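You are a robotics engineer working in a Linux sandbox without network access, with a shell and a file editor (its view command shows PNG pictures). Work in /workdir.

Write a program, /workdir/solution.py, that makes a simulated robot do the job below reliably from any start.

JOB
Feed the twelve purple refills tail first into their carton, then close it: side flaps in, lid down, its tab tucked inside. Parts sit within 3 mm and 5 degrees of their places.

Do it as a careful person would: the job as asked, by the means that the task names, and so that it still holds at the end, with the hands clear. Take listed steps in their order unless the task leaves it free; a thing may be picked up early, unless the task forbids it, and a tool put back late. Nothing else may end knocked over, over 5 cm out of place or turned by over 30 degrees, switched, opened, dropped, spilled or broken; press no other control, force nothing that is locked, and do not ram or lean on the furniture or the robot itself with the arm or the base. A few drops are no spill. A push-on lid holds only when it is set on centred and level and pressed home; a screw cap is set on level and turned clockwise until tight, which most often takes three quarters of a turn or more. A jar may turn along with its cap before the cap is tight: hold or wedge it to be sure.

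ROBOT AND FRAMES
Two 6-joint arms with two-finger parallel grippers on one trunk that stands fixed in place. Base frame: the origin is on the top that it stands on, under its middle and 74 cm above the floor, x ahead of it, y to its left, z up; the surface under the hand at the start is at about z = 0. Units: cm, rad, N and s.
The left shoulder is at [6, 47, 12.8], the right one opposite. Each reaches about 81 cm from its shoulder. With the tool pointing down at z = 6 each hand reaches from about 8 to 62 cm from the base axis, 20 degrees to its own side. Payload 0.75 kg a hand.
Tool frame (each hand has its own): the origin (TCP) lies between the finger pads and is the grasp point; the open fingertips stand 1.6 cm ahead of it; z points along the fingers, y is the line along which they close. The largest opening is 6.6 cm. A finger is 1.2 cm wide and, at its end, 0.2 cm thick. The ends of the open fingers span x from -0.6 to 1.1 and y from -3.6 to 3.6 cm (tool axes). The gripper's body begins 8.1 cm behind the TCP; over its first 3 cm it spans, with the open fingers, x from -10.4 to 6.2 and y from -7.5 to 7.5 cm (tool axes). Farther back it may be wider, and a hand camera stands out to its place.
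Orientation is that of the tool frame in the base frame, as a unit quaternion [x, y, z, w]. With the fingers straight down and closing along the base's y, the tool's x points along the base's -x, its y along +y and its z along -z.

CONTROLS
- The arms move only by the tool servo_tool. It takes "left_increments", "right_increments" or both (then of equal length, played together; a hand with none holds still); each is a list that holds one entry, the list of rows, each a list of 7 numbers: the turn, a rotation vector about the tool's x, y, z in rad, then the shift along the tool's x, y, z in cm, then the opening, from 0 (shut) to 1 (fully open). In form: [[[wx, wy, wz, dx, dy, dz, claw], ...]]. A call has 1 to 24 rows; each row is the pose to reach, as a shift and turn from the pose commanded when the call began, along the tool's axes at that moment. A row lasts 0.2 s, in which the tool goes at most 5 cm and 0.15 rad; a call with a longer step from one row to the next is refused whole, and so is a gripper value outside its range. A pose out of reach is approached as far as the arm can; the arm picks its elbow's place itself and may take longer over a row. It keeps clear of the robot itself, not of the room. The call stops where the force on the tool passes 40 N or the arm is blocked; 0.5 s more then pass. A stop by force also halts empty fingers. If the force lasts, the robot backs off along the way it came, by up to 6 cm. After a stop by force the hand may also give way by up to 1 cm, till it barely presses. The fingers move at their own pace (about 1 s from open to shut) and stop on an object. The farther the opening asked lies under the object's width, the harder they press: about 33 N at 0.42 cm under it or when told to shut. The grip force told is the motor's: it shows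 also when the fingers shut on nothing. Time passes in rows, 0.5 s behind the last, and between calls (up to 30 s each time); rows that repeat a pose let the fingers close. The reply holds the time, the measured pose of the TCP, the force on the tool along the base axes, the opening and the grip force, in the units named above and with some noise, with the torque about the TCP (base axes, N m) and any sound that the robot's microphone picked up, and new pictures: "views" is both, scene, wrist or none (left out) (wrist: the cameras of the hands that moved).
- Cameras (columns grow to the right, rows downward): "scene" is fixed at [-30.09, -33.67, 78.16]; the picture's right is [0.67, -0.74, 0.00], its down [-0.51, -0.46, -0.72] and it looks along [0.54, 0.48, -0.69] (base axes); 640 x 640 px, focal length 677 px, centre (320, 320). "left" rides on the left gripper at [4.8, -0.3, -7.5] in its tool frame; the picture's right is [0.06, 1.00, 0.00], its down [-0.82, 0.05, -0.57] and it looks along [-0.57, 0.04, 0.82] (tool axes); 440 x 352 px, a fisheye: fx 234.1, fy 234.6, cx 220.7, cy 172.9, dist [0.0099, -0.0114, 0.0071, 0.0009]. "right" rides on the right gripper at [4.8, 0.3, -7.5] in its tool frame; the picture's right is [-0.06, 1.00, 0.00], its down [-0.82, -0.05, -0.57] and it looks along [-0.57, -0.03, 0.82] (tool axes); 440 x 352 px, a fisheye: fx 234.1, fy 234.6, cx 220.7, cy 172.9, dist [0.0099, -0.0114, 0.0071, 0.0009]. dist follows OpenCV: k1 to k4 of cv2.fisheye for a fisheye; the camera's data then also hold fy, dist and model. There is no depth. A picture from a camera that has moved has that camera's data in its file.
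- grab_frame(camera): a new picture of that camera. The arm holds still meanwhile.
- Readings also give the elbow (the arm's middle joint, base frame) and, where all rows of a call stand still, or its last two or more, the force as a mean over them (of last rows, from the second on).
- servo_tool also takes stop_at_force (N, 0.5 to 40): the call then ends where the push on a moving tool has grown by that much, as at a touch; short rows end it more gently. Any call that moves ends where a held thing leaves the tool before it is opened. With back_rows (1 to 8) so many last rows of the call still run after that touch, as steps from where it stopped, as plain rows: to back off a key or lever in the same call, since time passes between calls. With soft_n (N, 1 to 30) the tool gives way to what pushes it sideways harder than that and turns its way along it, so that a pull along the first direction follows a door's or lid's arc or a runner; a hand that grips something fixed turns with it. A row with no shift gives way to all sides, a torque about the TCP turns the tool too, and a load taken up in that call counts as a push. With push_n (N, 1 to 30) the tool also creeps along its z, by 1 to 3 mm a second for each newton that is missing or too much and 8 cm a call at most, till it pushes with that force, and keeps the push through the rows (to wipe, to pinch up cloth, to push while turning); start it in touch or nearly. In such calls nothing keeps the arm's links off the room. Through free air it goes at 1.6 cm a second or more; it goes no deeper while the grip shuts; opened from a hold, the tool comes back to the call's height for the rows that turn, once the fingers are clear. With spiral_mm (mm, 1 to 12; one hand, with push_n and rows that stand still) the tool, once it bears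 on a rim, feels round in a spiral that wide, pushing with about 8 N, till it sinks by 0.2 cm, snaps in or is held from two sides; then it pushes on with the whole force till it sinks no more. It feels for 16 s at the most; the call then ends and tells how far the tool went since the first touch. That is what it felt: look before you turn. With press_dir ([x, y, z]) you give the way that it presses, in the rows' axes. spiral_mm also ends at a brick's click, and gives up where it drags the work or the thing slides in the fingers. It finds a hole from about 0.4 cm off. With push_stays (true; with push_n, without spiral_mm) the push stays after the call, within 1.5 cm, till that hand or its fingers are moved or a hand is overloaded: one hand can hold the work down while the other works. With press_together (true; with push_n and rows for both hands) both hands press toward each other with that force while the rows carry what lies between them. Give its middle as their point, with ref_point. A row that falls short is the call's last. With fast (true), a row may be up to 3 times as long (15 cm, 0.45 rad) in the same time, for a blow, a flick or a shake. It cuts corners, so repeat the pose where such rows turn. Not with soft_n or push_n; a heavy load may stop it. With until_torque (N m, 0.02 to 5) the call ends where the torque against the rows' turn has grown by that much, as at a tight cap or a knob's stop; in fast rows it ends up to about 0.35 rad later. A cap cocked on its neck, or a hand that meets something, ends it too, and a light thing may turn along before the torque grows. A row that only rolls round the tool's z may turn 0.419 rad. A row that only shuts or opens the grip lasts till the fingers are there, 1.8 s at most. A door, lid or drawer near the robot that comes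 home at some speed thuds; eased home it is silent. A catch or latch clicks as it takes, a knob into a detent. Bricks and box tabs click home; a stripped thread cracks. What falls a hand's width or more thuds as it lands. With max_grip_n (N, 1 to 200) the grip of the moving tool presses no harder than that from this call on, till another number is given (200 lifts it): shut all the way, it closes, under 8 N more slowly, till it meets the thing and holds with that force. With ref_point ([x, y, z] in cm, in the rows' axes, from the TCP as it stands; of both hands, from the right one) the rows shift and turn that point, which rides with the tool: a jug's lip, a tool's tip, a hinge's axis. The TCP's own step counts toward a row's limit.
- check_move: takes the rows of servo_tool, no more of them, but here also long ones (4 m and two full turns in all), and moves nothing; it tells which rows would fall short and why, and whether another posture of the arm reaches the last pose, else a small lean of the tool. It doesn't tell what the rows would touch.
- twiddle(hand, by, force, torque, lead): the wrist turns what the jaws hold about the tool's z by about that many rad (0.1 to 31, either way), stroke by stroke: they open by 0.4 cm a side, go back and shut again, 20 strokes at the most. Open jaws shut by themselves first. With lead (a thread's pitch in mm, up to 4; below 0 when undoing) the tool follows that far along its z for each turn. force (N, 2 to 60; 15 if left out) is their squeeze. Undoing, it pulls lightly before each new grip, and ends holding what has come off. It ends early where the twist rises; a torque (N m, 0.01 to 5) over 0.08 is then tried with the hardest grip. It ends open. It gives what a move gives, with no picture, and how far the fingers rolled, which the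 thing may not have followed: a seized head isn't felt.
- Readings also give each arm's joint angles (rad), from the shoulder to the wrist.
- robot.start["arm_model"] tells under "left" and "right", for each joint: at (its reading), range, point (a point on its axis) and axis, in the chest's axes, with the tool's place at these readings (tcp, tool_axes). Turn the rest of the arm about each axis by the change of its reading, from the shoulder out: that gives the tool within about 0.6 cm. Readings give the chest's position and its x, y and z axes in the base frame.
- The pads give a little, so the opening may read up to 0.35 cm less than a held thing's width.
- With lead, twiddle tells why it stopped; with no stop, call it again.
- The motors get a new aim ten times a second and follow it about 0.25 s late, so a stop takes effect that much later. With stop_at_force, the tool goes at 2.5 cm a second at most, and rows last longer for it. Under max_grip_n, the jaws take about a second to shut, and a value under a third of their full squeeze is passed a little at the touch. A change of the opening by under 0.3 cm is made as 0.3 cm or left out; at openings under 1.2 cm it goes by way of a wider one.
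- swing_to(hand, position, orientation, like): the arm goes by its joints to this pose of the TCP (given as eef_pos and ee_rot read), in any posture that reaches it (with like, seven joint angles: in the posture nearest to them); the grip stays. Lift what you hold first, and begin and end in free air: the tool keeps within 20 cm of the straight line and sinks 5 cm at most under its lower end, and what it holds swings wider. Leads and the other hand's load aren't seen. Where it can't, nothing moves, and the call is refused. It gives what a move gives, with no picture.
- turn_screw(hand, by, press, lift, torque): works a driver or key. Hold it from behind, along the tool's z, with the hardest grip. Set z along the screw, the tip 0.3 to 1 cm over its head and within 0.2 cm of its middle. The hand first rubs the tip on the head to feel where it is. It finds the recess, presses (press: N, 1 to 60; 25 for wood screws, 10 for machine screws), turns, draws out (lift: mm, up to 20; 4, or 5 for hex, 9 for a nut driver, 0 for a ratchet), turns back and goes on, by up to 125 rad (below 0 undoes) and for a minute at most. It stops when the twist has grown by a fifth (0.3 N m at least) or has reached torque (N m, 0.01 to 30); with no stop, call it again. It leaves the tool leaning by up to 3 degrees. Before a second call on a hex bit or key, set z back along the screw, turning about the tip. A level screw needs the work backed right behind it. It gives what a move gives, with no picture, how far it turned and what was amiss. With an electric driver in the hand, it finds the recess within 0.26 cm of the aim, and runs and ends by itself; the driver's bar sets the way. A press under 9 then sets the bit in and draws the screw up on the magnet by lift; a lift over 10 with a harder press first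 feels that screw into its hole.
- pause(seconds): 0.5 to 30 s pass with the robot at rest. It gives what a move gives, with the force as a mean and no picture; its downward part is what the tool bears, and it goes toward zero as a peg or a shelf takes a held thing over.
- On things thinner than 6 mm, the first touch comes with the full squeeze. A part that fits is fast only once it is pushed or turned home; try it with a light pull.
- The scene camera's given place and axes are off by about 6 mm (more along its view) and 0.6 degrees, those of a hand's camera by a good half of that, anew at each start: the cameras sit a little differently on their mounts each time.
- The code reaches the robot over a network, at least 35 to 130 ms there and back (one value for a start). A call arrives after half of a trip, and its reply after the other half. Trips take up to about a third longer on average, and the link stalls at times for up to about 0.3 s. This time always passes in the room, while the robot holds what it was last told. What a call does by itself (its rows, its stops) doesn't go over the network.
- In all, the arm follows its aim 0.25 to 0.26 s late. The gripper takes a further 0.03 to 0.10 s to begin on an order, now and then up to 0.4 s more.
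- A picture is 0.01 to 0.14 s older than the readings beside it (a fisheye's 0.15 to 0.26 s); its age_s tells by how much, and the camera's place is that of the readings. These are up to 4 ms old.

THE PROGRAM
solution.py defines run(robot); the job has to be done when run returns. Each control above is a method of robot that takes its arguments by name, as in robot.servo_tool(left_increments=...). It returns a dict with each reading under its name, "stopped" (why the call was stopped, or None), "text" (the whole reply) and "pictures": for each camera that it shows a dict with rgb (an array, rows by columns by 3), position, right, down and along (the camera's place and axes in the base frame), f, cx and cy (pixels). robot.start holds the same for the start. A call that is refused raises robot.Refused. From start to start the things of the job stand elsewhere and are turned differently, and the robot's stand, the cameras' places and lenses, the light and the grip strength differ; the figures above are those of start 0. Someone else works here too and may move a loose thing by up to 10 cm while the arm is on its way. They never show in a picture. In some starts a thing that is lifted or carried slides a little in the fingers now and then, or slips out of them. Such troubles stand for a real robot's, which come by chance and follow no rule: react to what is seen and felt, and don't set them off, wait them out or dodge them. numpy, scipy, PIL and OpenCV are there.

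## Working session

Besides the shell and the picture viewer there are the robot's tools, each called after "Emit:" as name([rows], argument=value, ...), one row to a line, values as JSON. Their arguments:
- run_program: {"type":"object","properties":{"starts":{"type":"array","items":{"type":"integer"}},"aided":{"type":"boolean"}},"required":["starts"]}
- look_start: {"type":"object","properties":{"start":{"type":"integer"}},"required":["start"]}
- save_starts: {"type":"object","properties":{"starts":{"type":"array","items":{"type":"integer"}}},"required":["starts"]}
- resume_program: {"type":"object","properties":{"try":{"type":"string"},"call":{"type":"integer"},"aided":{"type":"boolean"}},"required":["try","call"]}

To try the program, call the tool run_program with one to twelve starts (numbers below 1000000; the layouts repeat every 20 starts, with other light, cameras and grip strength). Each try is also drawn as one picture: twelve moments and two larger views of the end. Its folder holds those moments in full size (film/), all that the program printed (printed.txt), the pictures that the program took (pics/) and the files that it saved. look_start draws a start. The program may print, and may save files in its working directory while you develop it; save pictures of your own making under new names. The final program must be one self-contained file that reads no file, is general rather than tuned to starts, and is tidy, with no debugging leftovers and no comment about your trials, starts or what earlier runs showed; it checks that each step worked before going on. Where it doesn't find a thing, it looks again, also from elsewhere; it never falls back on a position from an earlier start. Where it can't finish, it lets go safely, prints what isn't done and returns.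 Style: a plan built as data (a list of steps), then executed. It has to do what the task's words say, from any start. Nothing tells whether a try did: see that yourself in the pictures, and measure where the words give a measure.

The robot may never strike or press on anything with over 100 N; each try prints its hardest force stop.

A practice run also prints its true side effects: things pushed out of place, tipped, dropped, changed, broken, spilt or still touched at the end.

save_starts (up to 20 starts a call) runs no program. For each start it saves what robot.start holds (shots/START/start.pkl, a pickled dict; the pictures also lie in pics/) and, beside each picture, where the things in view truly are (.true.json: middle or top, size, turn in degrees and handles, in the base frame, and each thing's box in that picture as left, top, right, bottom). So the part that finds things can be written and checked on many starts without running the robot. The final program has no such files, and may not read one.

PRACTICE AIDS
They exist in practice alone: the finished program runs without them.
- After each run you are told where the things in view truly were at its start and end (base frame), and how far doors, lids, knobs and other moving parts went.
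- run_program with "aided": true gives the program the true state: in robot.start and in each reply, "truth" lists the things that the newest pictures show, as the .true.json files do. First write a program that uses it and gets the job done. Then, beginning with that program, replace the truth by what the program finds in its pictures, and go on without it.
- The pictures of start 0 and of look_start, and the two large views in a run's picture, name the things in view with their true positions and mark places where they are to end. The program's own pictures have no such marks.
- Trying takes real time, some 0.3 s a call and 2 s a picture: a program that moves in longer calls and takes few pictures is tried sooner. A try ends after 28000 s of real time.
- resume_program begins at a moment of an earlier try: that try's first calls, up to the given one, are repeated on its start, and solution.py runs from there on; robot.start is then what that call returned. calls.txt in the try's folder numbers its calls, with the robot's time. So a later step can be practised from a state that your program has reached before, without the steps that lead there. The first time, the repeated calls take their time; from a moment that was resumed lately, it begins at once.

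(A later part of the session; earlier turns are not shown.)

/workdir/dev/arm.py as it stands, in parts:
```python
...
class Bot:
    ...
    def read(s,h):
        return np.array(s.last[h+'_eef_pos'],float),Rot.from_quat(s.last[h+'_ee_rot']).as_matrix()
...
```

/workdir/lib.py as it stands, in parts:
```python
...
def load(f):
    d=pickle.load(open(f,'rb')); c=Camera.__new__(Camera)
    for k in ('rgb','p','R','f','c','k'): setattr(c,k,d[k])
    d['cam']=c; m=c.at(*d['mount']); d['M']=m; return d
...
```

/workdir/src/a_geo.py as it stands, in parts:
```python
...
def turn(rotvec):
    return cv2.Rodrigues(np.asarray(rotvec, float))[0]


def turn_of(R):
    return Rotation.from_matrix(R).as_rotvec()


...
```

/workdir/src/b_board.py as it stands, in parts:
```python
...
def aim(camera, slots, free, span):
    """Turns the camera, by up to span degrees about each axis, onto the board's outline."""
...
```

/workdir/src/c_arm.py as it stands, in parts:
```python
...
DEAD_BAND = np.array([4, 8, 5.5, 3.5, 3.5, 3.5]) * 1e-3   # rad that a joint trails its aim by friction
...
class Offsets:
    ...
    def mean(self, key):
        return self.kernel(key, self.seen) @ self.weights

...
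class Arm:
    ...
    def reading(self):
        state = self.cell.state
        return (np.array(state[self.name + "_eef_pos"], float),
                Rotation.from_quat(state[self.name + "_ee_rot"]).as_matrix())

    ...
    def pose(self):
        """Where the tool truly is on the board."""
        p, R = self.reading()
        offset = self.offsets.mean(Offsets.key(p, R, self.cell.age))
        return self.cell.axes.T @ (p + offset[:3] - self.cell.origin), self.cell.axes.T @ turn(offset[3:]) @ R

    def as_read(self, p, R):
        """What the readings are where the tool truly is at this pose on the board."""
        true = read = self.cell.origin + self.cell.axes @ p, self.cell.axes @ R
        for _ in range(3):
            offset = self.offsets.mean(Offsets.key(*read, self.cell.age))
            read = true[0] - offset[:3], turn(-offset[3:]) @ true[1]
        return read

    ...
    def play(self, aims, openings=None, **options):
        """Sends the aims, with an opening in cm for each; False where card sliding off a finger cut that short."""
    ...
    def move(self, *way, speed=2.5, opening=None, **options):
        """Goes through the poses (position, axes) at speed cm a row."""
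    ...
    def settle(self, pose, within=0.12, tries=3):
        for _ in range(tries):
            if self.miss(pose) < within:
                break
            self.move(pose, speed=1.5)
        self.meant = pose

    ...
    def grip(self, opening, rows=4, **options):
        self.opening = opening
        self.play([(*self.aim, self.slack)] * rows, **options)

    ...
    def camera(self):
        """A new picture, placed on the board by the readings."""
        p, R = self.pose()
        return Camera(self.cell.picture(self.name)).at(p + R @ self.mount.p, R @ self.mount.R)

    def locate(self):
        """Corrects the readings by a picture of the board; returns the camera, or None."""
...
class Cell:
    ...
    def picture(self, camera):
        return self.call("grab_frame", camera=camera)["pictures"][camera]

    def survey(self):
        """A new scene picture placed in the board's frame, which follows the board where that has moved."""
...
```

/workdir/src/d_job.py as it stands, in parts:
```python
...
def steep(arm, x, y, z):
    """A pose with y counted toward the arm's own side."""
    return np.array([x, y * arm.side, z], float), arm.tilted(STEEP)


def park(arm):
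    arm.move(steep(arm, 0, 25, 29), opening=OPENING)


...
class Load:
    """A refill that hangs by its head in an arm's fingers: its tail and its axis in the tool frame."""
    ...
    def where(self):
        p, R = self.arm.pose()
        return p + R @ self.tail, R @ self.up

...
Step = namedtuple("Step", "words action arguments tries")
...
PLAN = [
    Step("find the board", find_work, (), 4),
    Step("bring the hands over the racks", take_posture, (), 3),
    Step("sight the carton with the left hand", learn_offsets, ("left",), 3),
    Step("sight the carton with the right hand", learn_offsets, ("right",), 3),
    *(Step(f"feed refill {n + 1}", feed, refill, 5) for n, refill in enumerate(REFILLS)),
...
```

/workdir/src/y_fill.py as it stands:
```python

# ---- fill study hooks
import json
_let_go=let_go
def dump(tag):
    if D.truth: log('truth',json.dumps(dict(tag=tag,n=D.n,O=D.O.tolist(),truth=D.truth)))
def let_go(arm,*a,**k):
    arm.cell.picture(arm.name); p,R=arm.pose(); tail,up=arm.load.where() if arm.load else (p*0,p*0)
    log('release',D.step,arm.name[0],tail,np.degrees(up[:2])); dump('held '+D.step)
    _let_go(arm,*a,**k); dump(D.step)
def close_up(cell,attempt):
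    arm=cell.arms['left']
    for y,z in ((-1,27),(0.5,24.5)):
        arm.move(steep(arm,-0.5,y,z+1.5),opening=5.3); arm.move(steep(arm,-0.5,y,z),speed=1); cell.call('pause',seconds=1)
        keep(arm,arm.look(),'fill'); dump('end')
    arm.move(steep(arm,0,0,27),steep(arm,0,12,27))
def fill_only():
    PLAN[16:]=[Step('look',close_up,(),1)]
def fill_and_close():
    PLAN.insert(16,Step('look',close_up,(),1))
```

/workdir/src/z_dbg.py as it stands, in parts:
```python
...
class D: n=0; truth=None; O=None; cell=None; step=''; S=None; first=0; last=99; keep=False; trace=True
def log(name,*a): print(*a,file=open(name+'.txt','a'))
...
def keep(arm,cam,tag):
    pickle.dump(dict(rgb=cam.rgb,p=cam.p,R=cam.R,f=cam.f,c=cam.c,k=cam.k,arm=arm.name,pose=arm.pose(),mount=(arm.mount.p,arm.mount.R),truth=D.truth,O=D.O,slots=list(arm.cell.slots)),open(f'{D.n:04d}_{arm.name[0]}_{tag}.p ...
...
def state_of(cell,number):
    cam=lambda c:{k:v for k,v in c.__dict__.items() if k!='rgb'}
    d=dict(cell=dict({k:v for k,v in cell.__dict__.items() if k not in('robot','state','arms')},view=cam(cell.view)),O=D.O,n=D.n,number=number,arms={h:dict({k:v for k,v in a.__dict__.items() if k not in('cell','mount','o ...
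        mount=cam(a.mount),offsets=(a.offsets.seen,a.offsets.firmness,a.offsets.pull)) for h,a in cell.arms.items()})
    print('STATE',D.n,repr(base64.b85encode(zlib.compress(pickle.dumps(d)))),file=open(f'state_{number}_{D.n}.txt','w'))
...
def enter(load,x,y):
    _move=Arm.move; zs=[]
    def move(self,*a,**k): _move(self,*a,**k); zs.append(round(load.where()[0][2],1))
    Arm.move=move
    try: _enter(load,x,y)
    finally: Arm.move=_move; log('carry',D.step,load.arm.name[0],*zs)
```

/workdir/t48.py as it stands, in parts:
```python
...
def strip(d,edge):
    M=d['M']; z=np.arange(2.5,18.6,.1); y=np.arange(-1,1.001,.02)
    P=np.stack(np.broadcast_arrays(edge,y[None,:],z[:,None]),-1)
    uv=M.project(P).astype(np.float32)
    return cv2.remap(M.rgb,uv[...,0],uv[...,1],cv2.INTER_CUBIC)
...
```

```bash
cd /workdir; python3 - <<'E'
import json,glob,numpy as np,collections
c=collections.Counter()
for f in glob.glob('runs/*/truth.txt'):
    L=open(f).read().strip().split('\n')
    d=json.loads(L[-1]); O=np.array(d['O'])
    for t in d['truth']:
        if t['name']=='purple ink refill':
            p=np.array(t['centre'])-O
            if abs(p[1])<4 and p[2]<10.8: c[round(abs(p[1]),1)]+=1
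print(sorted(c.items()))
for t in d['truth']:
    if t['name']!='purple ink refill': print(t)
print([t for t in d['truth'] if t['name']=='purple ink refill'][0])
E
```

```text
[(np.float64(0.0), 2), (np.float64(0.1), 3), (np.float64(0.2), 2), (np.float64(0.3), 1), (np.float64(0.6), 1), (np.float64(0.7), 5), (np.float64(0.8), 2), (np.float64(0.9), 8), (np.float64(1.0), 34), (np.float64(1.1), 69), (np.float64(1.2), 190), (np.float64(1.3), 186), (np.float64(1.4), 12), (np.float64(1.8), 1), (np.float64(2.1), 1), (np.float64(2.4), 1), (np.float64(2.5), 2)]
{'name': 'purple ink carton tuck tab', 'centre': [23.4, 5.6, 24.2], 'handles': [[23.6, 5.6, 24.7]], 'moves': 'turns', 'axis': [0.0, -1.0, 0.0], 'pivot': [23.2, 5.6, 23.5], 'now': 12.0, 'shut_open': [100.0, 0.0]}
{'name': 'purple ink carton lid', 'centre': [22.1, 5.6, 21.7], 'handles': [[23.1, 5.6, 23.3]], 'moves': 'turns', 'axis': [0.0, 1.0, 0.0], 'pivot': [20.9, 5.6, 20.1], 'now': 121.0, 'shut_open': [0.0, 150.0]}
{'name': 'purple ink carton left flap', 'centre': [19.0, 8.6, 21.1], 'handles': [[18.8, 9.0, 21.7]], 'moves': 'turns', 'axis': [-1.0, 0.0, 0.0], 'pivot': [18.8, 8.2, 20.1], 'now': 112.0, 'shut_open': [0.0, 140.0]}
{'name': 'purple ink carton right flap', 'centre': [19.0, 2.4, 21.0], 'handles': [[18.8, 2.0, 21.7]], 'moves': 'turns', 'axis': [1.0, 0.0, 0.0], 'pivot': [18.8, 2.9, 20.1], 'now': 118.0, 'shut_open': [0.0, 140.0]}
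{'name': 'purple ink refill', 'centre': [14.8, 19.0, 10.3], 'size': [18.0, 2.7, 0.4], 'yaw': -1.0, 'tilt': 90, 'foot_top_z': [1.3, 19.3]}
```

```bash
cd /workdir; cat > src/e70.py <<'E'
GRASP=19.35
def pick(arm):
    slot = next((slot for slot in arm.cell.slots if slot[1] * arm.side > 0), None)
    x, y = slot[0], abs(slot[1])
    over, head = steep(arm, x, y + 0.85, 22.3), steep(arm, x, y + 0.85, GRASP)
    arm.move(steep(arm, x, y, 26), over, opening=2.6)
    arm.cell.survey()
    arm.look()
    arm.settle(over, 0.3, 1)
    arm.move(head, speed=1.2)
    arm.settle(head, 0.15, 2)
    arm.look()
    arm.grip(0, 5)
    arm.load = Load(arm, slot)
    p, R = arm.pose()
    arm.cell.slots.remove(slot)
    arm.move((p + [0, 0, 6], R), speed=1.2)
def led(arm,pose):
    p,R=arm.as_read(*pose); lead=np.mean(arm.leads[-5:],0)
    return p+lead[:3],turn(lead[3:])@R
Goal=namedtuple('Goal','x y z lean')
def way(load,g):
    arm=load.arm; out=-arm.side
    goal=np.array([g.x+BIAS[arm.name],g.y*out+BIASY[arm.name],g.z]); room=np.clip(g.x+1.92,.1,.9); less=np.clip((.9-room)*1.5,0,1.3)
    return goal,lambda t,u:load.pose(goal+[-room*t,-.3*out*t,4.5*u],g.lean-less*t)
def error(load,g):
    goal,at=way(load,g); return load.where()[0]-goal,np.degrees(turn_of(load.arm.pose()[1]@at(0,0)[1].T))
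def stroke(load,g,prev):
    arm=load.arm; goal,at=way(load,g); slack=DEAD_BAND*[-1,1,1,1,-1,-1]
    rows=[]
    if prev is not None:
        was=way(load,prev)[1]; rows=[was(.6,.25),was(1.2,.6)]
        a,b=was(1.2,1)[0],at(1,1)[0]; k=2+int(abs(a-b)[1]/.25)
        rows+=[(a+(b-a)*(i+1)/k,at(1,1)[1]) for i in range(k)]+[at(1,1)]*2
    rows+=[at(t,t) for t in (.8,.6,.4,.2,0,0,0)]
    arm.play([(*led(arm,r),slack) for r in rows])
    p,R=arm.reading(); arm.leads.append(np.r_[arm.aim[0]-p,turn_of(arm.aim[1]@R.T)])
def note(load,g,tag):
    arm=load.arm; arm.locate(); dump('stroke %s'%D.step[12:]); tail,up=load.where(); e,off=error(load,g)
    log('creep',D.step[12:],arm.name[0],tag,way(load,g)[0],e+[0,0,0],off,tail+9*up,'max 0')
def lower(load,n):
    arm=load.arm; out=-arm.side; mouth=load.where()[0]; g=goal_of(n); prev=None
    first=not hasattr(arm,'leads'); trial=Goal(0,.8,4.5,.5)
    arm.move(load.pose([*mouth[:2],17]),way(load,trial if first else g)[1](1,1),speed=1)
    if first:
        p,R=arm.reading(); arm.leads=[np.r_[arm.aim[0]-p,turn_of(arm.aim[1]@R.T)]]
        for i in range(4): stroke(load,trial,prev); arm.leads=arm.leads[i==0:]; prev=trial
        arm.locate()
    for i in range(20):
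        stroke(load,g,prev); prev=g
        for look in (0,1):
            e,off=error(load,g)
            bad=max(abs(e[1])/.06,abs(e[2])/.3,abs(off).max()/.3,abs(e[0])/.05)
            good=bad<1+.1*i
            if look or not (good or i==0): break
            note(load,g,'go%d'%i)
        log('all',D.step[12:],arm.name[0],i,e,off)
        if good: break
def _lg(arm, tight):
    arm.load = None; before=arm.pose()
    arm.grip(0.6)
    p, R = arm.pose(); log('all','   opened',p-before[0],np.degrees(turn_of(R@before[1].T)))
    arm.move((p + [0, 0, 2.0], R), speed=1)
    arm.move(steep(arm, -.3, 0, 26.5),opening=5.3)
    keep(arm,arm.locate() or arm.camera(),'fill')
    arm.move(steep(arm, 0, 12, 27))
_let_go=_lg
def feed(cell, attempt, hand, n):
    arm = cell.arms[hand]; other,=[a for a in cell.arms.values() if a is not arm]
    if abs(other.pose()[0][1]) < 22: park(other)
    if arm.load is None: pick(arm)
    enter(arm.load, max(-1.7,min(-.2,XS[n]-.7)), -0.7 * arm.side)
    lower(arm.load, n)
    let_go(arm, False)
BIAS={'left':-.02,'right':.07}; BIASY={'left':.06,'right':-.06}
XS=[1.58,1.45,1.02,.88,.40,.26,-.26,-.40,-.88,-1.02,-1.52,-1.66]
def goal_of(n):
    top=min(1.72,1.82-.41*(n//2)-.05*(n%2))
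    return Goal(XS[n],1.25,3.2,min(2.3,np.degrees((top-XS[n])/16.3)))
PLAN[4:16]=[Step(f"feed refill {n + 1}", feed, (("left","right")[n%2], n), 3) for n in range(12)]
def put_back(arm): pass
D.trace=False
def carry_out(cell,step,_c=carry_out):
    if step.words=='clear the hands': state_of(cell,21)
    ok=_c(cell,step)
    if step.words[:4] in('fold','brin','tuck'): cell.picture('scene'); dump('closing '+step.words)
    return ok
fill_and_close()
E
./mk.sh a_geo.py b_board.py c_arm.py d_job.py z_dbg.py y_fill.py e70.py; python3 -c "import solution"; cat st.sh
```

```text
#!/bin/sh
# st.sh run stepnumber -> src/s_state.py ; prints the call number
f=$(ls /workdir/runs/$1/state_$2_*.txt); echo $f
sed 's/^STATE [0-9]* /D.S=/' $f > /workdir/src/s_state.py
```

Emit:
run_program(starts=[1021,1384], aided=true)

```text
start 1021: the program ran to its end; ended at 644 s after 482 calls; force stops 0; side effects: none; picture: runs/096_start1021/film.png
truly, at the start (base frame, cm): purple ink refill middle [14.8, 14.0, 10.3], turned 180.0 degrees; purple ink refill middle [22.8, 14.0, 10.3], turned 180.0 degrees; purple ink refill middle [14.8, 18.5, 10.3], turned 180.0 degrees; purple ink refill middle [22.8, 18.5, 10.3], turned 180.0 degrees; purple ink refill middle [14.8, 23.0, 10.3], turned 180.0 degrees; purple ink refill middle [22.8, 23.0, 10.3], turned 180.0 degrees; purple ink refill middle [14.8, -13.0, 10.3], turned 180.0 degrees; purple ink refill middle [22.8, -13.0, 10.3], turned 180.0 degrees; purple ink refill middle [14.8, -17.5, 10.3], turned 180.0 degrees; purple ink refill middle [22.8, -17.5, 10.3], turned 180.0 degrees; purple ink refill middle [14.8, -22.0, 10.3], turned 180.0 degrees; purple ink refill middle [22.8, -22.0, 10.3], turned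 180.0 degrees; purple ink carton tuck tab middle [23.4, 0.5, 24.1], turned to 12.0 degrees (shut 100.0, open 0.0); purple ink carton lid middle [22.0, 0.5, 21.7], turned to 122.0 degrees (shut 0.0, open 150.0); purple ink carton left flap middle [19.0, 3.6, 21.1], turned to 112.0 degrees (shut 0.0, open 140.0); purple ink carton right flap middle [19.0, -2.7, 21.0], turned to 118.0 degrees (shut 0.0, open 140.0)
truly, at the end (base frame, cm): purple ink carton right flap middle [19.0, -1.2, 20.2], turned to 1.4 degrees (shut 0.0, open 140.0); purple ink carton lid middle [19.0, 0.5, 20.3], turned to 0.0 degrees (shut 0.0, open 150.0); purple ink carton tuck tab middle [16.7, 0.5, 19.7], turned to 83.0 degrees (shut 100.0, open 0.0); purple ink refill carton middle [18.9, 0.5, 10.7], turned -90.0 degrees; refill packing board middle [18.8, 0.5, 3.5], turned -90.0 degrees; refill carton leaflet middle [42.3, -3.3, 13.3], turned -80.0 degrees; practice cloth middle [31.0, -53.8, 1.5], its own corners [[22.3, -47.1, 2.0], [20.2, -60.6, 0.2], [38.8, -59.4, 1.2], [40.8, -49.1, 0.1]], 31% lying open
truly, parts that move: purple ink carton tuck tab turns from 100 (shut) to 0 (open) degrees: 12 at the start, 10.3 to 100 on the way, 83 at the end; purple ink carton lid turns from 0 (shut) to 150 (open) degrees: 122 at the start, -0 to 129.8 on the way, 0 at the end; purple ink carton left flap turns from 0 (shut) to 140 (open) degrees: 112 at the start, 1.4 to 112.1 on the way, 1.4 at the end; purple ink carton right flap turns from 0 (shut) to 140 (open) degrees: 118 at the start, 1.4 to 118.1 on the way, 1.4 at the end
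feed refill 10: the refill's tail has caught at the mouth
Done: twelve refills are in the carton, and it is closed.
lid 0 rig 1.4 tuc 83 [2.1 0. ]

start 1384: the program ran to its end; ended at 674 s after 511 calls; force stops 0; side effects: none; picture: runs/096_start1384/film.png
truly, at the start (base frame, cm): purple ink refill middle [14.8, 14.0, 10.3], turned -180.0 degrees; purple ink refill middle [22.8, 14.0, 10.3], turned -180.0 degrees; purple ink refill middle [14.8, 18.5, 10.3], turned -180.0 degrees; purple ink refill middle [22.8, 18.5, 10.3], turned -180.0 degrees; purple ink refill middle [14.8, 23.0, 10.3], turned -180.0 degrees; purple ink refill middle [22.8, 23.0, 10.3], turned -180.0 degrees; purple ink refill middle [14.8, -13.0, 10.3], turned -180.0 degrees; purple ink refill middle [22.8, -13.0, 10.3], turned -180.0 degrees; purple ink refill middle [14.8, -17.5, 10.3], turned -180.0 degrees; purple ink refill middle [22.8, -17.5, 10.3], turned -180.0 degrees; purple ink refill middle [14.8, -22.0, 10.3], turned -180.0 degrees; purple ink refill middle [22.8, -22.0, 10.3], turned -180.0 degrees; purple ink carton tuck tab middle [23.4, 0.5, 24.1], turned to 12.0 degrees (shut 100.0, open 0.0); purple ink carton lid middle [22.0, 0.5, 21.7], turned to 122.0 degrees (shut 0.0, open 150.0); purple ink carton right flap middle [19.0, -2.7, 21.0], turned to 118.0 degrees (shut 0.0, open 140.0); purple ink carton left flap middle [18.9, 3.6, 21.1], turned to 112.0 degrees (shut 0.0, open 140.0)
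truly, at the end (base frame, cm): purple ink carton right flap middle [18.9, -1.1, 20.2], turned to 1.4 degrees (shut 0.0, open 140.0); purple ink carton lid middle [18.9, 0.6, 20.3], turned to 0.0 degrees (shut 0.0, open 150.0); purple ink carton tuck tab middle [16.7, 0.6, 19.7], turned to 83.0 degrees (shut 100.0, open 0.0); purple ink refill carton middle [18.8, 0.6, 10.7], turned -90.0 degrees; refill carton leaflet middle [44.8, 9.9, 13.3], turned -85.0 degrees; refill packing board middle [18.8, 0.5, 3.5], turned -90.0 degrees; practice cloth middle [31.0, -53.8, 1.5], its own corners [[22.3, -47.1, 2.0], [20.3, -60.6, 0.2], [38.8, -59.4, 1.2], [40.8, -49.1, 0.1]], 31% lying open
truly, parts that move: purple ink carton tuck tab turns from 100 (shut) to 0 (open) degrees: 12 at the start, -0 to 100 on the way, 83 at the end; purple ink carton lid turns from 0 (shut) to 150 (open) degrees: 122 at the start, -0 to 132.3 on the way, 0 at the end; purple ink carton right flap turns from 0 (shut) to 140 (open) degrees: 118 at the start, 1.3 to 118.1 on the way, 1.4 at the end; purple ink carton left flap turns from 0 (shut) to 140 (open) degrees: 112 at the start, 1.3 to 112.1 on the way, 1.4 at the end
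feed refill 8: the refill's tail has caught at the mouth
feed refill 8: the refill's tail has caught at the mouth
feed refill 9: the refill's tail has caught at the mouth
Done: twelve refills are in the carton, and it is closed.
lid 0 tuc 83 [2. 0.]
```

```bash
cd /workdir; python3 fc.py err runs/096*; python3 fc.py steps runs/096*; for d in runs/096*; do python3 fc.py closing $d; done; grep -c . runs/096*/all.txt; ls runs/*/ob.txt | tail; 
```

```text
096_start1021 t-0+0  dx  +7 +37 +52 +22 +37 +67 +83 +53 +68 +48 +53 +73 | dy 1 0 0 0 0 0 0 0 2 3 1 1 | tw -6 11 0 -1 0 0 0 0 -8 -1 -4 -1 | lean 001122233343 | worst 0.83 8.5
096_start1384 t-0+0  dx +27  +7  -8 +42 +27 +17 +13 +13 +38 +18 +33 +53 | dy 1 0 0 0 -1 3 0 0 3 0 1 0 | tw -2 0 1 0 -3 11 2 -1 -9 0 -3 -1 | lean 113223222233 | worst 0.53 11.4
096_start1021
  1 t-0-1 -0.4L1/12+0
  2 t-0+1 1.8R3/2+0 -1.5L0/5+0
  3 t-0+0 1.8R3/2+0 1.5L0/3-1 -1.5L0/5+0
  4 t-0+0 1.9R3/1+4 1.6L1/1-3 1.2R3/3+0 -1.5L0/5+0
  5 t-0-1 1.9R2/1+4 1.6L2/1-3 1.3R2/3+0 0.9L3/3+1 -1.5L1/5+0
  6 t-0+0 1.9R2/1+4 1.6L1/1-3 1.3R2/3+0 1.0L3/3-1 0.7R2/3-4 -1.6L1/4+0
  7 t-0+0 1.9R2/1+4 1.6L1/1-2 1.3R2/3+0 1.0L3/3-1 0.7R2/3-4 0.4L2/4+0 -1.8L1/3+0
  8 t-0+0 1.9R3/1+4 1.6L1/1-3 1.3R3/2+0 1.0L3/3-1 0.8R2/3-2 0.4L2/3-1 0.2R2/3-1 -2.1L0|0+3
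  9 t-0+0 1.9R2/1+3 1.6L2/1-2 1.3R2/2+0 1.0L3/3+0 0.8R2/3-1 0.5L3/3+0 0.2R1/4-1 -0.1L3/5+1 -2.1L1|0-2
  10 t+0+0 2.0R2|0+48 1.8L2|0-9 1.5R2/1+1 1.3L3/1+0 1.0R2/2+1 0.8L3/2+1 0.5R2/2+1 0.3L3/2+1 -0.3L1/2-7 -0.5R-1/3+0
  11 t+0+0 2.0R2|0+28 1.8L2|0-3 1.5R2/1+1 1.2L3/1+0 0.9R2/2+1 0.7L3/2+0 0.4R2/2+1 0.2L3/2+1 -0.3L1/2-7 -0.5R-1/3+0 -0.9L3/4+1
  12 t-0+0 2.0R3|0+11 1.7L2|0-6 1.5R3/1+0 1.2L3/1-1 1.0R3/2+0 0.7L3/2+0 0.5R3/2+0 0.2L3/3+0 -0.3L1/3-8 -0.5R0/3-1 -0.9L2/3-1 -1.1R2/4-4
096_start1384
  1 t-0-1 1.5L3/1+0
  2 t-0+0 1.4L3/2-2 1.2R2/1-3
  3 t-0-1 1.7L3|0-2 1.3R2/1-3 -0.6L2/10+0
  4 t-0-1 0.1L2/11-6 0.0R2/10+0 -0.6R0/10+5 -1.0L2/8+0
  5 t+0-1 1.4L2/6+0 -0.8R3/2-3 -1.1L3/3+0 -1.6R2/2+1 -1.8L3/2+4
  6 t+0+0 1.4L1/6-1 1.2R1/6-8 -1.1L3/2+0 -1.2R3/1-2 -1.7R3/1+0 -1.8L2/1+10
  7 t-0+0 1.2L2/6-1 1.0R1/6-7 0.6L2/7+7 -1.3L3|0+48 -1.3R2|0+38 -2.0R2|0+12 -2.1L3|0+3
  8 t-0+0 1.6L2/3-1 1.4R3/4+0 1.1L3/4+0 0.7R3/6+0 0.3L3/4-1 0.1R-5/6-1 -2.0L3|0+0 -2.0R3|0-9
  9 t+0+0 1.7R3/2+1 1.5L3/2+0 0.9R3/4+1 0.7L4/3-2 0.5R-3/3+8 -0.1L2/3+0 -0.2R3/3+2 -0.6L0/3+1
  10 t+0+0 2.0L2/1-1 1.7R3/2+1 1.5L3/2+0 1.0R3/3+1 0.7L4/2-2 0.6R-1/3+13 0.0L3/3+0 -0.1R3/2+2 -0.5L0/2-11 -0.8R2/3+1
  11 t-0+0 1.9L3/1-2 1.7R2/2+0 1.4L3/2+0 0.9R2/3+1 0.6L4/2-3 0.5R-1/3+12 -0.2L3/2-1 -0.2R3/2+2 -0.6L0/2-8 -0.8R2/3+0 -1.2L2/3-1
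  12 t-0+0 1.9L2/1-2 1.7R3/1+0 1.4L3/2+0 0.9R3/3+1 0.6L4/2-3 0.5R0/3+11 -0.2L3/2-1 -0.2R3/2+2 -0.6L0/2-9 -0.8R3/2+0 -1.1L3/3-1 -1.3R2/3-3
  18 closing bring the hands over the racks t+0+0 
  402 closing fold in the right flap t+0+0 2.0R3|0+60 1.8L2|0+0 1.5R3/1+1 1.3L3/1+0 1.0R3/2+1 0.8L3/2+0 0.5R3/2+0 0.3L3/3+1 -0.3L1/3-7 -0.5R0/3+0 -0.9L3/3+0 -1.1R2/4-4
  416 closing fold in the left flap t+0+0 2.0R3|0+66 1.8L2|0-1 1.5R3/1+1 1.3L3/1+0 1.0R3/2+0 0.8L3/2+0 0.5R3/2+0 0.3L3/3+1 -0.3L1/3-7 -0.5R0/3-1 -0.9L3/4+0 -1.0R2/4-4
  436 closing bring the lid down t+0+0 2.1R3|0+13 1.6R3/1+0 1.1R3/2+0 0.6R3/3+0 0.4L3/3+0 -0.1L1/3-8 -0.3R0/4-2 -0.7L2/4-1 -0.9R2/5-3
  480 closing tuck in the tab t+0+0 
  19 closing bring the hands over the racks t+0+0 
  433 closing fold in the right flap t-0+0 1.9L3/1-2 1.7R3/1+0 1.4L3/2-1 0.9R3/3+1 0.6L4/2-3 0.5R0/3+10 -0.2L3/2-1 -0.2R3/2+2 -0.6L0/2-8 -0.8R3/2+0 -1.2L3/2-1 -1.4R2/3-3
  444 closing fold in the left flap t-0+0 1.6R3/1+0 1.4L3/2-1 0.9R3/3+1 0.5L4/2-3 0.5R0/3+12 -0.2R3/2+3 -0.9R3/2+0 -1.2L3/2-1 -1.4R2/3-3
  465 closing bring the lid down t-0+0 1.7R3/1-1 0.9R3/3+0 0.5R0/3+11 -0.1R3/2+3 -0.8R3/2+0 -1.2L2/2-3 -1.3R3/3-4
  509 closing tuck in the tab t-0+0 
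runs/096_start1021/all.txt:36
runs/096_start1384/all.txt:32
runs/060_start1021/ob.txt
runs/061_start1021/ob.txt
runs/062_start1021/ob.txt
runs/063_start1021/ob.txt
runs/071_start1021/ob.txt
runs/078_start1021/ob.txt
runs/092_start1021/ob.txt
runs/092_start1384/ob.txt
runs/093_start1021/ob.txt
```

```bash
cd /workdir; for d in runs/096*; do python3 fc.py early $d | head -16; head -12 $d/all.txt; head -5 $d/release.txt; done; for d in runs/059*; do python3 fc.py steps $d; head -4 $d/release.txt; done; cat src/e41.py
```

```text
096_start1021
  closing bring the hands over the racks t+0+0 
  stroke 1 t+1-1 1.7L3/1+9^1.7
  stroke 1 t+0-1 1.7L3/1+11^1.7
  stroke 1 t+0-1 1.7L2/1-15^1.5
  1 t-0-1 -0.4L1/12+0
  stroke 2 t+0+1 1.6R3/1-11^1.6 -1.4L0/5+0
  2 t-0+1 1.8R3/2+0 -1.5L0/5+0
  stroke 3 t-0+0 1.8R3/2-4 1.3L3/2-5^1.8 -1.5L0/5+2
  3 t-0+0 1.8R3/2+0 1.5L0/3-1 -1.5L0/5+0
  stroke 4 t-0+0 1.9R3/1+2 1.5L0/2-2 1.1R2/2+1^1.4 -1.5L0/5+0
  stroke 4 t-0+0 1.9R3/1+4 1.6L1/1-3 1.1R2/2-10^1.7 -1.5L0/5+0
  4 t-0+0 1.9R3/1+4 1.6L1/1-3 1.2R3/3+0 -1.5L0/5+0
  stroke 5 t-0-1 1.9R2/1+4 1.6L2/1-3 1.2R2/3+0 0.7L3/2+10^1.6 -1.5L1/5+0
  5 t-0-1 1.9R2/1+4 1.6L2/1-3 1.3R2/3+0 0.9L3/3+1 -1.5L1/5+0
  stroke 6 t-0+0 1.9R2/1+9 1.6L1/1+1 1.3R2/3+2 0.9L3/4+2 0.5R2/3+2^1.7 -1.6L1/4-1
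1 l 0 [-0.08 -0.07 -0.02] [-0.12  0.27 -0.19]
1 l 1 [-0.04 -0.08 -0.07] [-0.22  0.07 -0.03]
1 l 2 [-0.03 -0.1  -0.02] [-0.22  0.07 -0.03]
1 l 3 [-0.   -0.08  0.03] [-0.24  0.04 -0.01]
1 l 4 [ 0.04 -0.04 -0.09] [-0.17  0.08 -0.1 ]
   opened [ 0.02  0.02 -0.15] [ 0.34 -0.12  0.13]
2 r 0 [ 0.03  0.01 -0.04] [ 0.03  0.06 -0.1 ]
   opened [ 0.15 -0.03 -0.13] [-0.26 -0.41 -0.04]
3 l 0 [0.   0.04 0.09] [ 0.07 -0.02 -0.2 ]
   opened [ 0.09 -0.04 -0.18] [-0.07 -0.18  0.25]
4 r 0 [-0.07 -0.05 -0.27] [-0.26  0.09 -0.05]
4 r 1 [ 0.25 -0.05 -0.08] [-0.01 -0.4   0.2 ]
feed refill 1 l [ 1.6  -1.23  3.11] [0.57 0.17]
feed refill 2 r [1.55 1.2  3.16] [ 1.01 -0.03]
feed refill 3 l [ 1.   -1.15  3.29] [ 1.35 -0.08]
feed refill 4 r [0.9  1.25 3.26] [ 1.83 -0.08]
feed refill 5 l [ 0.34 -1.22  3.12] [2.1  0.12]
096_start1384
  closing bring the hands over the racks t+0+0 
  stroke 1 t+0-1 1.7L3/1+33^1.4
  1 t-0-1 1.5L3/1+0
  stroke 2 t-0+0 1.9L3/1+5 1.5R2/1+10^1.6
  stroke 2 t-0+0 1.9L3/1-2 1.6R2/1-3^1.7
  2 t-0+0 1.4L3/2-2 1.2R2/1-3
  stroke 3 t-0-1 1.9L3/1-2 1.7R1/2-5 1.3L3/2+4^1.7
  stroke 3 t-0-1 1.9L3/1-2 1.7R2/2-4 1.3L2/1-8^1.5
  3 t-0-1 1.7L3|0-2 1.3R2/1-3 -0.6L2/10+0
  stroke 4 t-0-1 1.8L3|0-2 1.6R2/1-4 1.1R1/1-9^1.7 -0.8L2/9+0
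  stroke 4 t-0-1 1.9L3/1-1 1.7R2/2-4 1.2R2/2+1^1.7 -1.0L2/8+0
  4 t-0-1 0.1L2/11-6 0.0R2/10+0 -0.6R0/10+5 -1.0L2/8+0
  stroke 5 t+0-1 0.8L3/2+0^1.7 -0.8R3/2-3 -1.1L3/3+0 -1.6R2/2+0 -1.8L3/2+4
  5 t+0-1 1.4L2/6+0 -0.8R3/2-3 -1.1L3/3+0 -1.6R2/2+1 -1.8L3/2+4
  stroke 6 t+0+0 1.4L1/6+0 0.6R1/2-3^1.5 -1.1L3/2+0 -1.2R2/1-2 -1.8L3/1+10 -1.8R2/1+0
1 l 0 [-0.02 -0.03 -0.17] [ 0.18 -0.01 -0.21]
   opened [-0.05 -0.04  0.02] [-0.26  0.2  -0.15]
2 r 0 [-0.07  0.03 -0.05] [-0.15 -0.02  0.11]
2 r 1 [-0.01  0.01  0.02] [ 0.07  0.27 -0.08]
   opened [ 0.02 -0.03 -0.05] [-0.  0.  0.]
3 l 0 [ 0.06 -0.13  0.07] [-0.19  0.13 -0.08]
3 l 1 [ 0.03  0.05 -0.08] [0.16 0.03 0.12]
   opened [-0.01  0.01 -0.12] [-0.11 -0.16 -0.19]
4 r 0 [ 0.03 -0.08 -0.04] [ 0.09 -0.19  0.18]
4 r 1 [ 0.01 -0.06  0.  ] [-0.18  0.02  0.15]
   opened [ 0.08  0.03 -0.18] [ 0.25 -0.14 -0.29]
5 l 0 [ 0.03 -0.05  0.05] [-0.01 -0.16  0.14]
feed refill 1 l [ 1.54 -1.22  3.03] [ 0.48 -0.18]
feed refill 2 r [1.51 1.2  3.22] [ 1.21 -0.07]
feed refill 3 l [ 1.03 -1.14  3.12] [ 1.4  -0.15]
feed refill 4 r [0.96 1.13 3.2 ] [1.71 0.18]
feed refill 5 l [ 0.41 -1.24  3.25] [1.94 0.02]
059_start1021
  1 t+0-1 1.9L3/2-1
  2 t+0+1 2.0L1/2+0 1.6R2/1-1
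  3 t+0-1 2.0L3/1-2 1.7R1/1+0 1.2L3|0+2
  4 t+0+1 2.0L1/1-2 1.7R2/1+0 1.2L1|0+0 0.8R3|0-2
  5 t+0+0 2.0L2/1-2 1.7R1/1+0 1.4L2/2+1 1.1R2/2-1 0.4L0|0+3
  6 t+0+1 2.0L1/1-3 1.8R2/1+0 1.4L2/1+0 1.2R3/2-1 0.8L-1/2+1 0.5R0/3-6
  7 t+0-1 2.0L3/1-4 1.8R1/1+1 1.5L3/1+0 1.2R2/2+0 0.9L1/2+0 0.5R-2/2-2 -0.1L2|0+0
  8 t+0+1 2.0L1/1-4 1.8R2/1+1 1.5L2/1+0 1.3R3/2+0 0.9L-1/2+0 0.6R0/2-2 -0.2L0|0+1 -0.5R3/1-3
  9 t+0-1 2.0L3/1-5 1.8R1/1+2 1.5L4/1+0 1.3R2/2+0 0.9L1/2-1 0.5R-2/2-2 0.1L2/1-2 -0.1R2/2-5 -0.7L2|0+1
  10 t+0+0 2.0L2/1-5 1.8R2/1+1 1.4L2/1-1 1.3R3/2-1 0.9L0/2-1 0.5R0/2-2 0.1L1/2-3 -0.1R3/2-5 -0.8L1|0+0 -1.2R3|0-1
  11 t-0-1 2.0L3/1-4 1.7R1/1+2 1.4L3/1+0 1.2R2/2+1 0.9L1/2+0 0.5R-1/2-1 0.1L2/2-2 -0.1R2/2-4 -0.5L2/2+2 -0.8R2/3+1 -1.1L2/3+4
  12 t-0+0 1.9L2|0-2 1.7R2|0-16 1.3L2|0-4 1.1R3|0+0 0.7L0|0-1 0.4R0|0-1 -0.1L1|0-3 -0.3R3|0-2 -0.7L1|0+3 -1.0R3|0+5 -1.3L2|0-1 -1.8R3|0-1
feed refill 1 l [ 1.66 -1.28  4.94] [0.63 0.05]
feed refill 2 r [1.43 1.08 4.63] [ 0.92 -0.12]
feed refill 3 l [ 1.19 -1.15  3.86] [-0.08 -0.18]
feed refill 4 r [0.82 1.22 3.73] [ 0.11 -0.19]
059_start1626
  1 t+0-1 -0.2L0/12-6
feed refill 1 l [ 1.72 -1.32  5.14] [0.8  0.84]
059_start3013
  1 t+0-1 1.9L1/2+0
  2 t+0+1 1.9L0/2+0 1.1R2|0-4
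  3 t+0-1 1.6L1|0-1 1.3R0|0+0 0.7L3/1+4
  4 t+0+1 1.9L0/2-2 1.6R2/2+0 1.3L2/2+1 0.9R3/1-3
  5 t+0-1 1.9L2/1-3 1.6R0/2+0 1.3L3/2+0 1.0R2/2-3 0.4L3|0+4
  6 t+0+1 2.0L0/1-3 1.7R2/2+0 1.3L2/2+0 1.1R3/2-3 0.8L2/2+2 0.1R1|0-2
  7 t+0+0 2.0L1/1-2 1.6R1/2+1 1.3L3/2+1 1.1R2/2-2 0.8L3/2+3 0.4R0/2-2 -0.2L3/1+5
  8 t+0+1 1.9L0/1-3 1.6R2/1+0 1.3L2/2+0 1.1R3/2-3 0.8L2/2+2 0.5R1/2-2 0.1L2/2+1 -0.1R2/3-6
  9 t+0-1 2.0L2/1-3 1.7R0/1+1 1.4L3/2+0 1.2R2/2-3 0.9L3/2+2 0.5R-1/2-2 0.2L3/3+2 -0.1R0/3-5 -1.0L3|0+0
feed refill 1 l [ 1.62 -1.09  4.42] [ 0.74 -0.07]
feed refill 2 r [1.4  1.34 5.06] [ 0.72 -0.13]
feed refill 3 l [ 1.03 -1.28  3.74] [0.32 0.39]
feed refill 4 r [0.82 1.31 3.64] [ 0.18 -0.38]
GRASP=19.2; TWIST=1.0; SIDE=1.27; STAG=0.1
DEPTH=20.55-GRASP
def _pose(self, tail, lean=0.0):
    R = turn([0,0,-np.radians(TWIST)]) @ turn([0, np.radians(lean), 0]) @ axes([0, 0, 1], [0, 1, 0]) @ axes(self.up, self.arm.tilted(STEEP)[1]).T
    return np.asarray(tail, float) - R @ self.tail, R
Load.pose=_pose
def creep(self, load, goal, lean, within):
    used=[0,2,5]
    for i in range(16):
        tail,up = load.where()
        gap = np.r_[goal - tail[:2], 15*(np.radians(lean)-up[0])]
        log('creep',D.step,i,gap)
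        if (abs(gap) < within).all():
            break
        J = self.jacobian(self.joints())[:, used]
        motion = self.cell.axes.T @ (J[:3] + np.cross(J[3:].T, self.reading()[1] @ load.tail).T)
        change = np.linalg.solve(np.vstack([motion[:2], 15*(self.cell.axes.T @ J[3:])[1]]), gap)
        change = np.where(abs(change) > [0.0007,0.001,0.002], np.clip(change, -np.array([.003,.003,.008]), [.003,.003,.008]), 0)
        if not change.any(): break
        slack = self.slack.copy()
        slack[used] = np.where(change, DEAD_BAND[used] * np.sign(change), slack[used])
        step = J @ (change + 0.3 * (slack - self.slack)[used])
        self.play([(self.aim[0] + step[:3], turn(step[3:]) @ self.aim[1], slack)] * 2)
def edge(self, load, x):
    for i in range(14):
        tail,up=load.where(); gap=x-tail[0]; log('creep',D.step,'edge',i,np.r_[gap,tail[1],np.degrees(up[0])])
        if gap<0.035: break
        J=self.jacobian(self.joints())[:,0]
        rate=(self.cell.axes.T@(J[:3]+np.cross(J[3:],self.reading()[1]@load.tail)))[0]
        change=min(gap*0.8,0.12)/rate
        slack=self.slack.copy(); slack[0]=DEAD_BAND[0]*np.sign(change)
        step=J*(change+0.5*(slack-self.slack)[0])
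        self.play([(self.aim[0]+step[:3],turn(step[3:])@self.aim[1],slack)]*2)
def lower(load, x, y, corner):
    arm = load.arm; height=corner-LENGTH+DEPTH; lean=0.9 if x>1.3 else 0.2
    mouth, low, out = load.where()[0][0], max(x - 0.55, -1.85), np.sign(y)
    middle = mouth + (low - mouth) * (0.5 if low < mouth else 0.3)
    arm.move(load.pose([mouth, 0.9 * out, 17]), load.pose([middle, 1.05 * out, 14]),
             load.pose([low, 1.15 * out, 8]), load.pose([low, 1.15 * out, height + 0.9], lean), speed=0.8)
    arm.locate(); dump('down')
    load.bring([low, 1.15 * out, height], [0.25, 0.2, 0.15], 3, 0.4, lean)
    arm.locate(); dump('bring')
    creep(arm,load, [max(x - 0.4, -1.95), SIDE*out], lean, [.14,.07,.08])
    arm.cell.picture(arm.name); dump('creep')
    edge(arm,load,x)
def _lg(arm, tight):
    arm.load = None
    arm.grip(0.8)
    p, R = arm.pose()
    arm.move((p + [0, 0, 2.5], R), speed=1)
    arm.move(steep(arm, 0, 0, 26), opening=5.3)
    arm.locate()
    arm.move(steep(arm, 0, 12, 27))
_let_go=_lg
_lg2=let_go
def let_go(arm,tight):
    _lg2(arm,False)
    if any(t['name']=='purple ink refill' and t['tilt']>93 and abs(t['centre'][1]-D.O[1])<4 for t in D.truth): raise KeyboardInterrupt
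_run2=run
def run(robot):
    try: _run2(robot)
    except KeyboardInterrupt: print('toppled forward at',D.step)
X=lambda n:[1.53,.95,.33,-.31,-.95,-1.59][n//2]+STAG*(1-2*(n%2))
PLAN[4:16]=[Step(f"feed refill {n + 1}", feed, (("left","right")[n%2], max(-1.8,min(-0.2,X(n)-0.7)), X(n), [21.4,20.3,19.75,19.75,19.75,20.25][n//2]), 1) for n in range(12)]
def put_back(arm): pass
fill_only()
```

```bash
cd /workdir; cut -c1-150 runs/078_start1021/ob.txt | head -60; ls runs/059_start1021 runs/076* | head -60; cut -c1-150 runs/071_start1021/ob.txt | tail -22
```

```text
570 lower_lid 11212222222. -0.01 lef 20.2 lid 98.6 rig 17.9 tuc 12.4 [ 2.  -0.1] F[-0.57  0.67] B[3.19 1.96] w4.00 0N
572 lower_lid 11212222222. -0.01 lef 17.9 lid 78 rig 18.4 tuc 12.4 [ 2.  -0.1] F[-0.74  0.62] B[2.12 1.8 ] w3.13 0N
574 lower_lid cccccbbbbbbb -0.53 lef 18.8 lid 58 rig 18.2 tuc 12.4 [1.6 0. ] F[-0.83  0.65] B[1.06 1.45] w2.08 0N
583 meet_lid dccccccbbbbb -0.58 lef 12.4 lid 47.2 rig 12.4 tuc 12.4 [1.6 0. ] T[ 0.39 -1.23  2.35]
587 lower_lid dccccccbbbbb -0.57 lef 5.4 lid 23.5 rig 5.4 tuc 12.4 [1.6 0. ] T[-0.43 -1.29  1.44]
589 press_lid 122222233333 0.23 lef 1.5 lid 0.4 rig 1.5 tuc 12.4 [2.1 0. ] T[-0.95 -1.24  0.28]
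591 press_lid 122222233333 0.23 lef 8.5 lid 36 rig 8.5 tuc 12.4 [2.1 0. ] T[-1.   -1.25  2.87]
606 meet_lid 1223333 -0.01 lef 9.4 lid 39.3 rig 9.4 tuc 12.5 [2.1 0. ] T[ 0.33 -1.31  2.26]
608 hold_lid 1223333 -0.01 lef 4.7 lid 20.2 rig 4.7 tuc 12.5 [2.1 0. ] T[-0.54 -1.29  1.43]
624 pinch_tab 2333334 0.04 lef 5.3 lid 22.9 rig 5.3 tuc 17.2 [2.2 0. ] F[-3.03  0.82] B[ 2.56 -0.62] w5.77 6N
626 pinch_tab 2333334 0.04 lef 5.5 lid 24 rig 5.5 tuc 30.3 [2.3 0. ] F[-2.96  0.61] B[ 2.58 -0.63] w5.67 3N
631 pinch_tab bbaaa.. -0.70 lef 8.4 lid 35.9 rig 8.4 tuc 100.1 [ 2.  -0.1] F[-1.87  0.62] B[ 2.27 -0.18] w4.22 24N
646 meet_lid ...... -0.47 lef 9.6 lid 39.7 rig 9.6 tuc 59.6 [2.1 0. ] T[ 0.16 -1.12  2.39]
648 hold_lid ...... -0.47 lef 5.2 lid 22.5 rig 5.2 tuc 59.2 [2. 0.] T[-0.77 -1.18  1.66]
664 pinch_tab bbaaaa -0.65 lef 5 lid 21.4 rig 5 tuc 65.3 [2.  0.1] F[-2.88  0.32] B[ 2.35 -1.1 ] w5.42 0N
666 pinch_tab bbbaab -0.72 lef 5.2 lid 22 rig 5.2 tuc 100 [1.8 0.1] F[-2.24  0.26] B[ 2.14 -0.76] w4.50 4N
670 pinch_tab bbbaaa -0.68 lef 5.2 lid 22.4 rig 5.2 tuc 100 [ 1.9 -0.2] F[-2.04  0.62] B[ 2.27 -0.23] w4.40 2N
672 sink_tab cbbbaa -0.75 lef 2.9 lid 9.6 rig 2.9 tuc 89.6 [ 1.8 -0.3] T[-0.98 -1.29  0.77]
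674 sink_tab ...... -0.47 lef 2.2 lid 5.4 rig 2.2 tuc 86.8 [2. 0.] F[-2.44  1.54] B[2.79 0.39] w5.36 0N
677 press_lid ...... -0.47 lef 1.4 lid -0 rig 1.4 tuc 83 [2. 0.] T[-1.55 -1.21  0.2 ]
679 press_lid ...... -0.47 lef 1.4 lid 0 rig 1.4 tuc 83 [2. 0.] T[-1.54 -1.32  2.93]
688 astride ...... -0.47 lef 1.4 lid 0 rig 1.4 tuc 83 [2. 0.] F[-3.37 -0.5 ] B[ 3.2  -0.54] w6.57 0N
690 push 1.7 444545 0.17 lef 1.4 lid 0 rig 1.4 tuc 83.1 [2.5 0. ] F[-1.86 -1.01] B[ 4.71 -1.04] w6.57 0N
692 back 223333 -0.08 lef 1.4 lid 0 rig 1.4 tuc 83.2 [2. 0.] F[-2.92 -0.81] B[ 3.65 -0.72] w6.57 0N
694 push -1.7 ..1121 -0.22 lef 1.5 lid 0 rig 1.5 tuc 83.2 [1.6 0. ] F[-4.7  -0.69] B[ 1.86 -0.68] w6.57 0N
696 back 122232 -0.02 lef 1.5 lid 0.1 rig 1.5 tuc 83.4 [2.1 0. ] F[-3.72 -0.81] B[ 2.85 -0.87] w6.57 0N
698 push 1.7 444555 0.20 lef 1.5 lid 0.1 rig 1.5 tuc 83.4 [2.6 0. ] F[-1.87 -0.73] B[ 4.7  -0.76] w6.57 0N
700 back 223334 -0.07 lef 1.5 lid 0.1 rig 1.5 tuc 83.6 [2. 0.] F[-2.72 -0.82] B[ 3.85 -0.73] w6.57 0N
702 push -1.5 .11222 -0.17 lef 1.5 lid 0.1 rig 1.5 tuc 83.5 [1.6 0. ] F[-4.64 -0.65] B[ 1.93 -0.66] w6.57 0N
704 back 122333 -0.02 lef 1.5 lid 0.1 rig 1.5 tuc 83.5 [2.1 0. ] F[-3.69 -0.74] B[ 2.88 -0.78] w6.57 0N
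706 push 1.3 223334 0.07 lef 1.5 lid 0.1 rig 1.5 tuc 83.5 [2.3 0. ] F[-2.12 -0.78] B[ 4.45 -0.77] w6.57 0N
708 back 223334 -0.03 lef 1.5 lid 0.1 rig 1.5 tuc 83.5 [2. 0.] F[-2.91 -0.83] B[ 3.65 -0.76] w6.57 0N
710 push -1.3 112232 -0.12 lef 1.5 lid 0.1 rig 1.5 tuc 83.4 [1.8 0. ] F[-4.47 -0.64] B[ 2.1  -0.62] w6.57 1N
712 back 223233 0.02 lef 1.5 lid 0.1 rig 1.5 tuc 83.4 [2.1 0. ] F[-3.62 -0.82] B[ 2.95 -0.9 ] w6.57 0N
714 push 1.2 223334 0.07 lef 1.5 lid 0.1 rig 1.5 tuc 83.4 [2.2 0. ] F[-2.23 -0.8 ] B[ 4.34 -0.84] w6.57 0N
716 back 223334 -0.03 lef 1.5 lid 0.1 rig 1.5 tuc 83.4 [2. 0.] F[-2.91 -0.72] B[ 3.66 -0.64] w6.57 0N
718 push -1.1 122333 -0.10 lef 1.5 lid 0.1 rig 1.5 tuc 83.4 [1.9 0. ] F[-4.39 -0.8 ] B[ 2.18 -0.81] w6.57 0N
720 back 223334 0.00 lef 1.5 lid 0.1 rig 1.5 tuc 83.3 [2. 0.] F[-3.56 -0.64] B[ 3.01 -0.7 ] w6.57 0N
runs/059_start1021:
0493_l_fill.pkl
0497_l_fill.pkl
calls.txt
carry.txt
creep.txt
film
film.png
held.txt
locate.txt
log.txt
pics
printed.txt
release.txt
solution.py
state_16_489.txt
state_4_27.txt
truth.txt

runs/076_start1021:
0593_l_top.pkl
0639_l_top.pkl
0651_l_fill.pkl
0655_l_fill.pkl
calls.txt
close.txt
extra.txt
film
film.png
locate.txt
log.txt
pics
printed.txt
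solution.py
state_16_539.txt
state_19_593.txt
truth.txt
498 over o[ 0.11 25.2  29.34] T[1.06 1.34 0.27] | lef 116.5 lid 120.6 rig 118.1 tuc 12 [2. 0.] UUUUUUUUUUUU f [ 3. 10.  2.]
505 pressed o[ 0.11 25.21 29.34] T[ 0.98  1.83 -0.62] | lef 116.5 lid 120.3 rig 118.1 tuc 12 [2.1 0.6] UUUUUUUUUUUU f [ 1.  0. 24.]
507 lifted o[ 0.11 25.21 29.34] T[0.97 1.01 4.8 ] | lef 116.5 lid 120.2 rig 118.1 tuc 12 [ 2.1 -0.1] UUUUUUUUUUUU f [-3. -9. -5.]
515 over o[ 0.11 25.21 29.34] T[-1.01  1.21  0.23] | lef 116.5 lid 120.2 rig 118.1 tuc 12 [ 2.1 -0.1] UUUUUUUUUUUU f [2. 6. 1.]
522 pressed o[ 0.11 25.22 29.34] T[-0.85  1.87 -0.61] | lef 116.5 lid 119.9 rig 118.1 tuc 12 [2.1 0.6] UUUUUUUUUUUU f [-0.  1. 25.]
524 lifted o[ 0.11 25.22 29.34] T[-0.81  0.87  4.52] | lef 116.5 lid 119.8 rig 118.1 tuc 12 [ 2.1 -0.1] UUUUUUUUUUUU f [-3. -9. -5.]
528 seen o[  0.04 -13.68  27.36] F[-2.72  4.75] B[2.58 4.78] w5.30 0N | lef 116.5 lid 119.8 rig 118.1 tuc 12 [ 2.1 -0.1] UUUUUUUUUUUU f [-2.  8. -3.]
536 push 1 o[ 1.46 -2.87 17.85] F[-2.72  4.88] B[2.58 4.92] w5.30 0N | lef 116.5 lid 119.8 rig 118.1 tuc 12 [2.6 0. ] bbbbbbbbbbbb f [-0.  5. -2.]
539 back o[ 0.54 -3.05 17.87] F[-2.73  4.9 ] B[2.57 4.94] w5.30 0N | lef 116.6 lid 119.7 rig 118.1 tuc 12 [ 2.  -0.1] fUUUUUUUUUUU f [-1.  4. -1.]
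542 push -1 o[-1.45 -3.11 17.85] F[-2.75  4.92] B[2.55 4.96] w5.30 0N | lef 116.6 lid 119.6 rig 118.1 tuc 12 [ 1.4 -0.1] ffffffffffff f [-1.  4. -0.]
545 back o[-0.8  -2.87 17.66] F[-2.76  4.93] B[2.54 4.97] w5.30 0N | lef 116.6 lid 119.5 rig 118.1 tuc 12 [ 2.1 -0.1] ffffffffffff f [ 0.  2. -1.]
```

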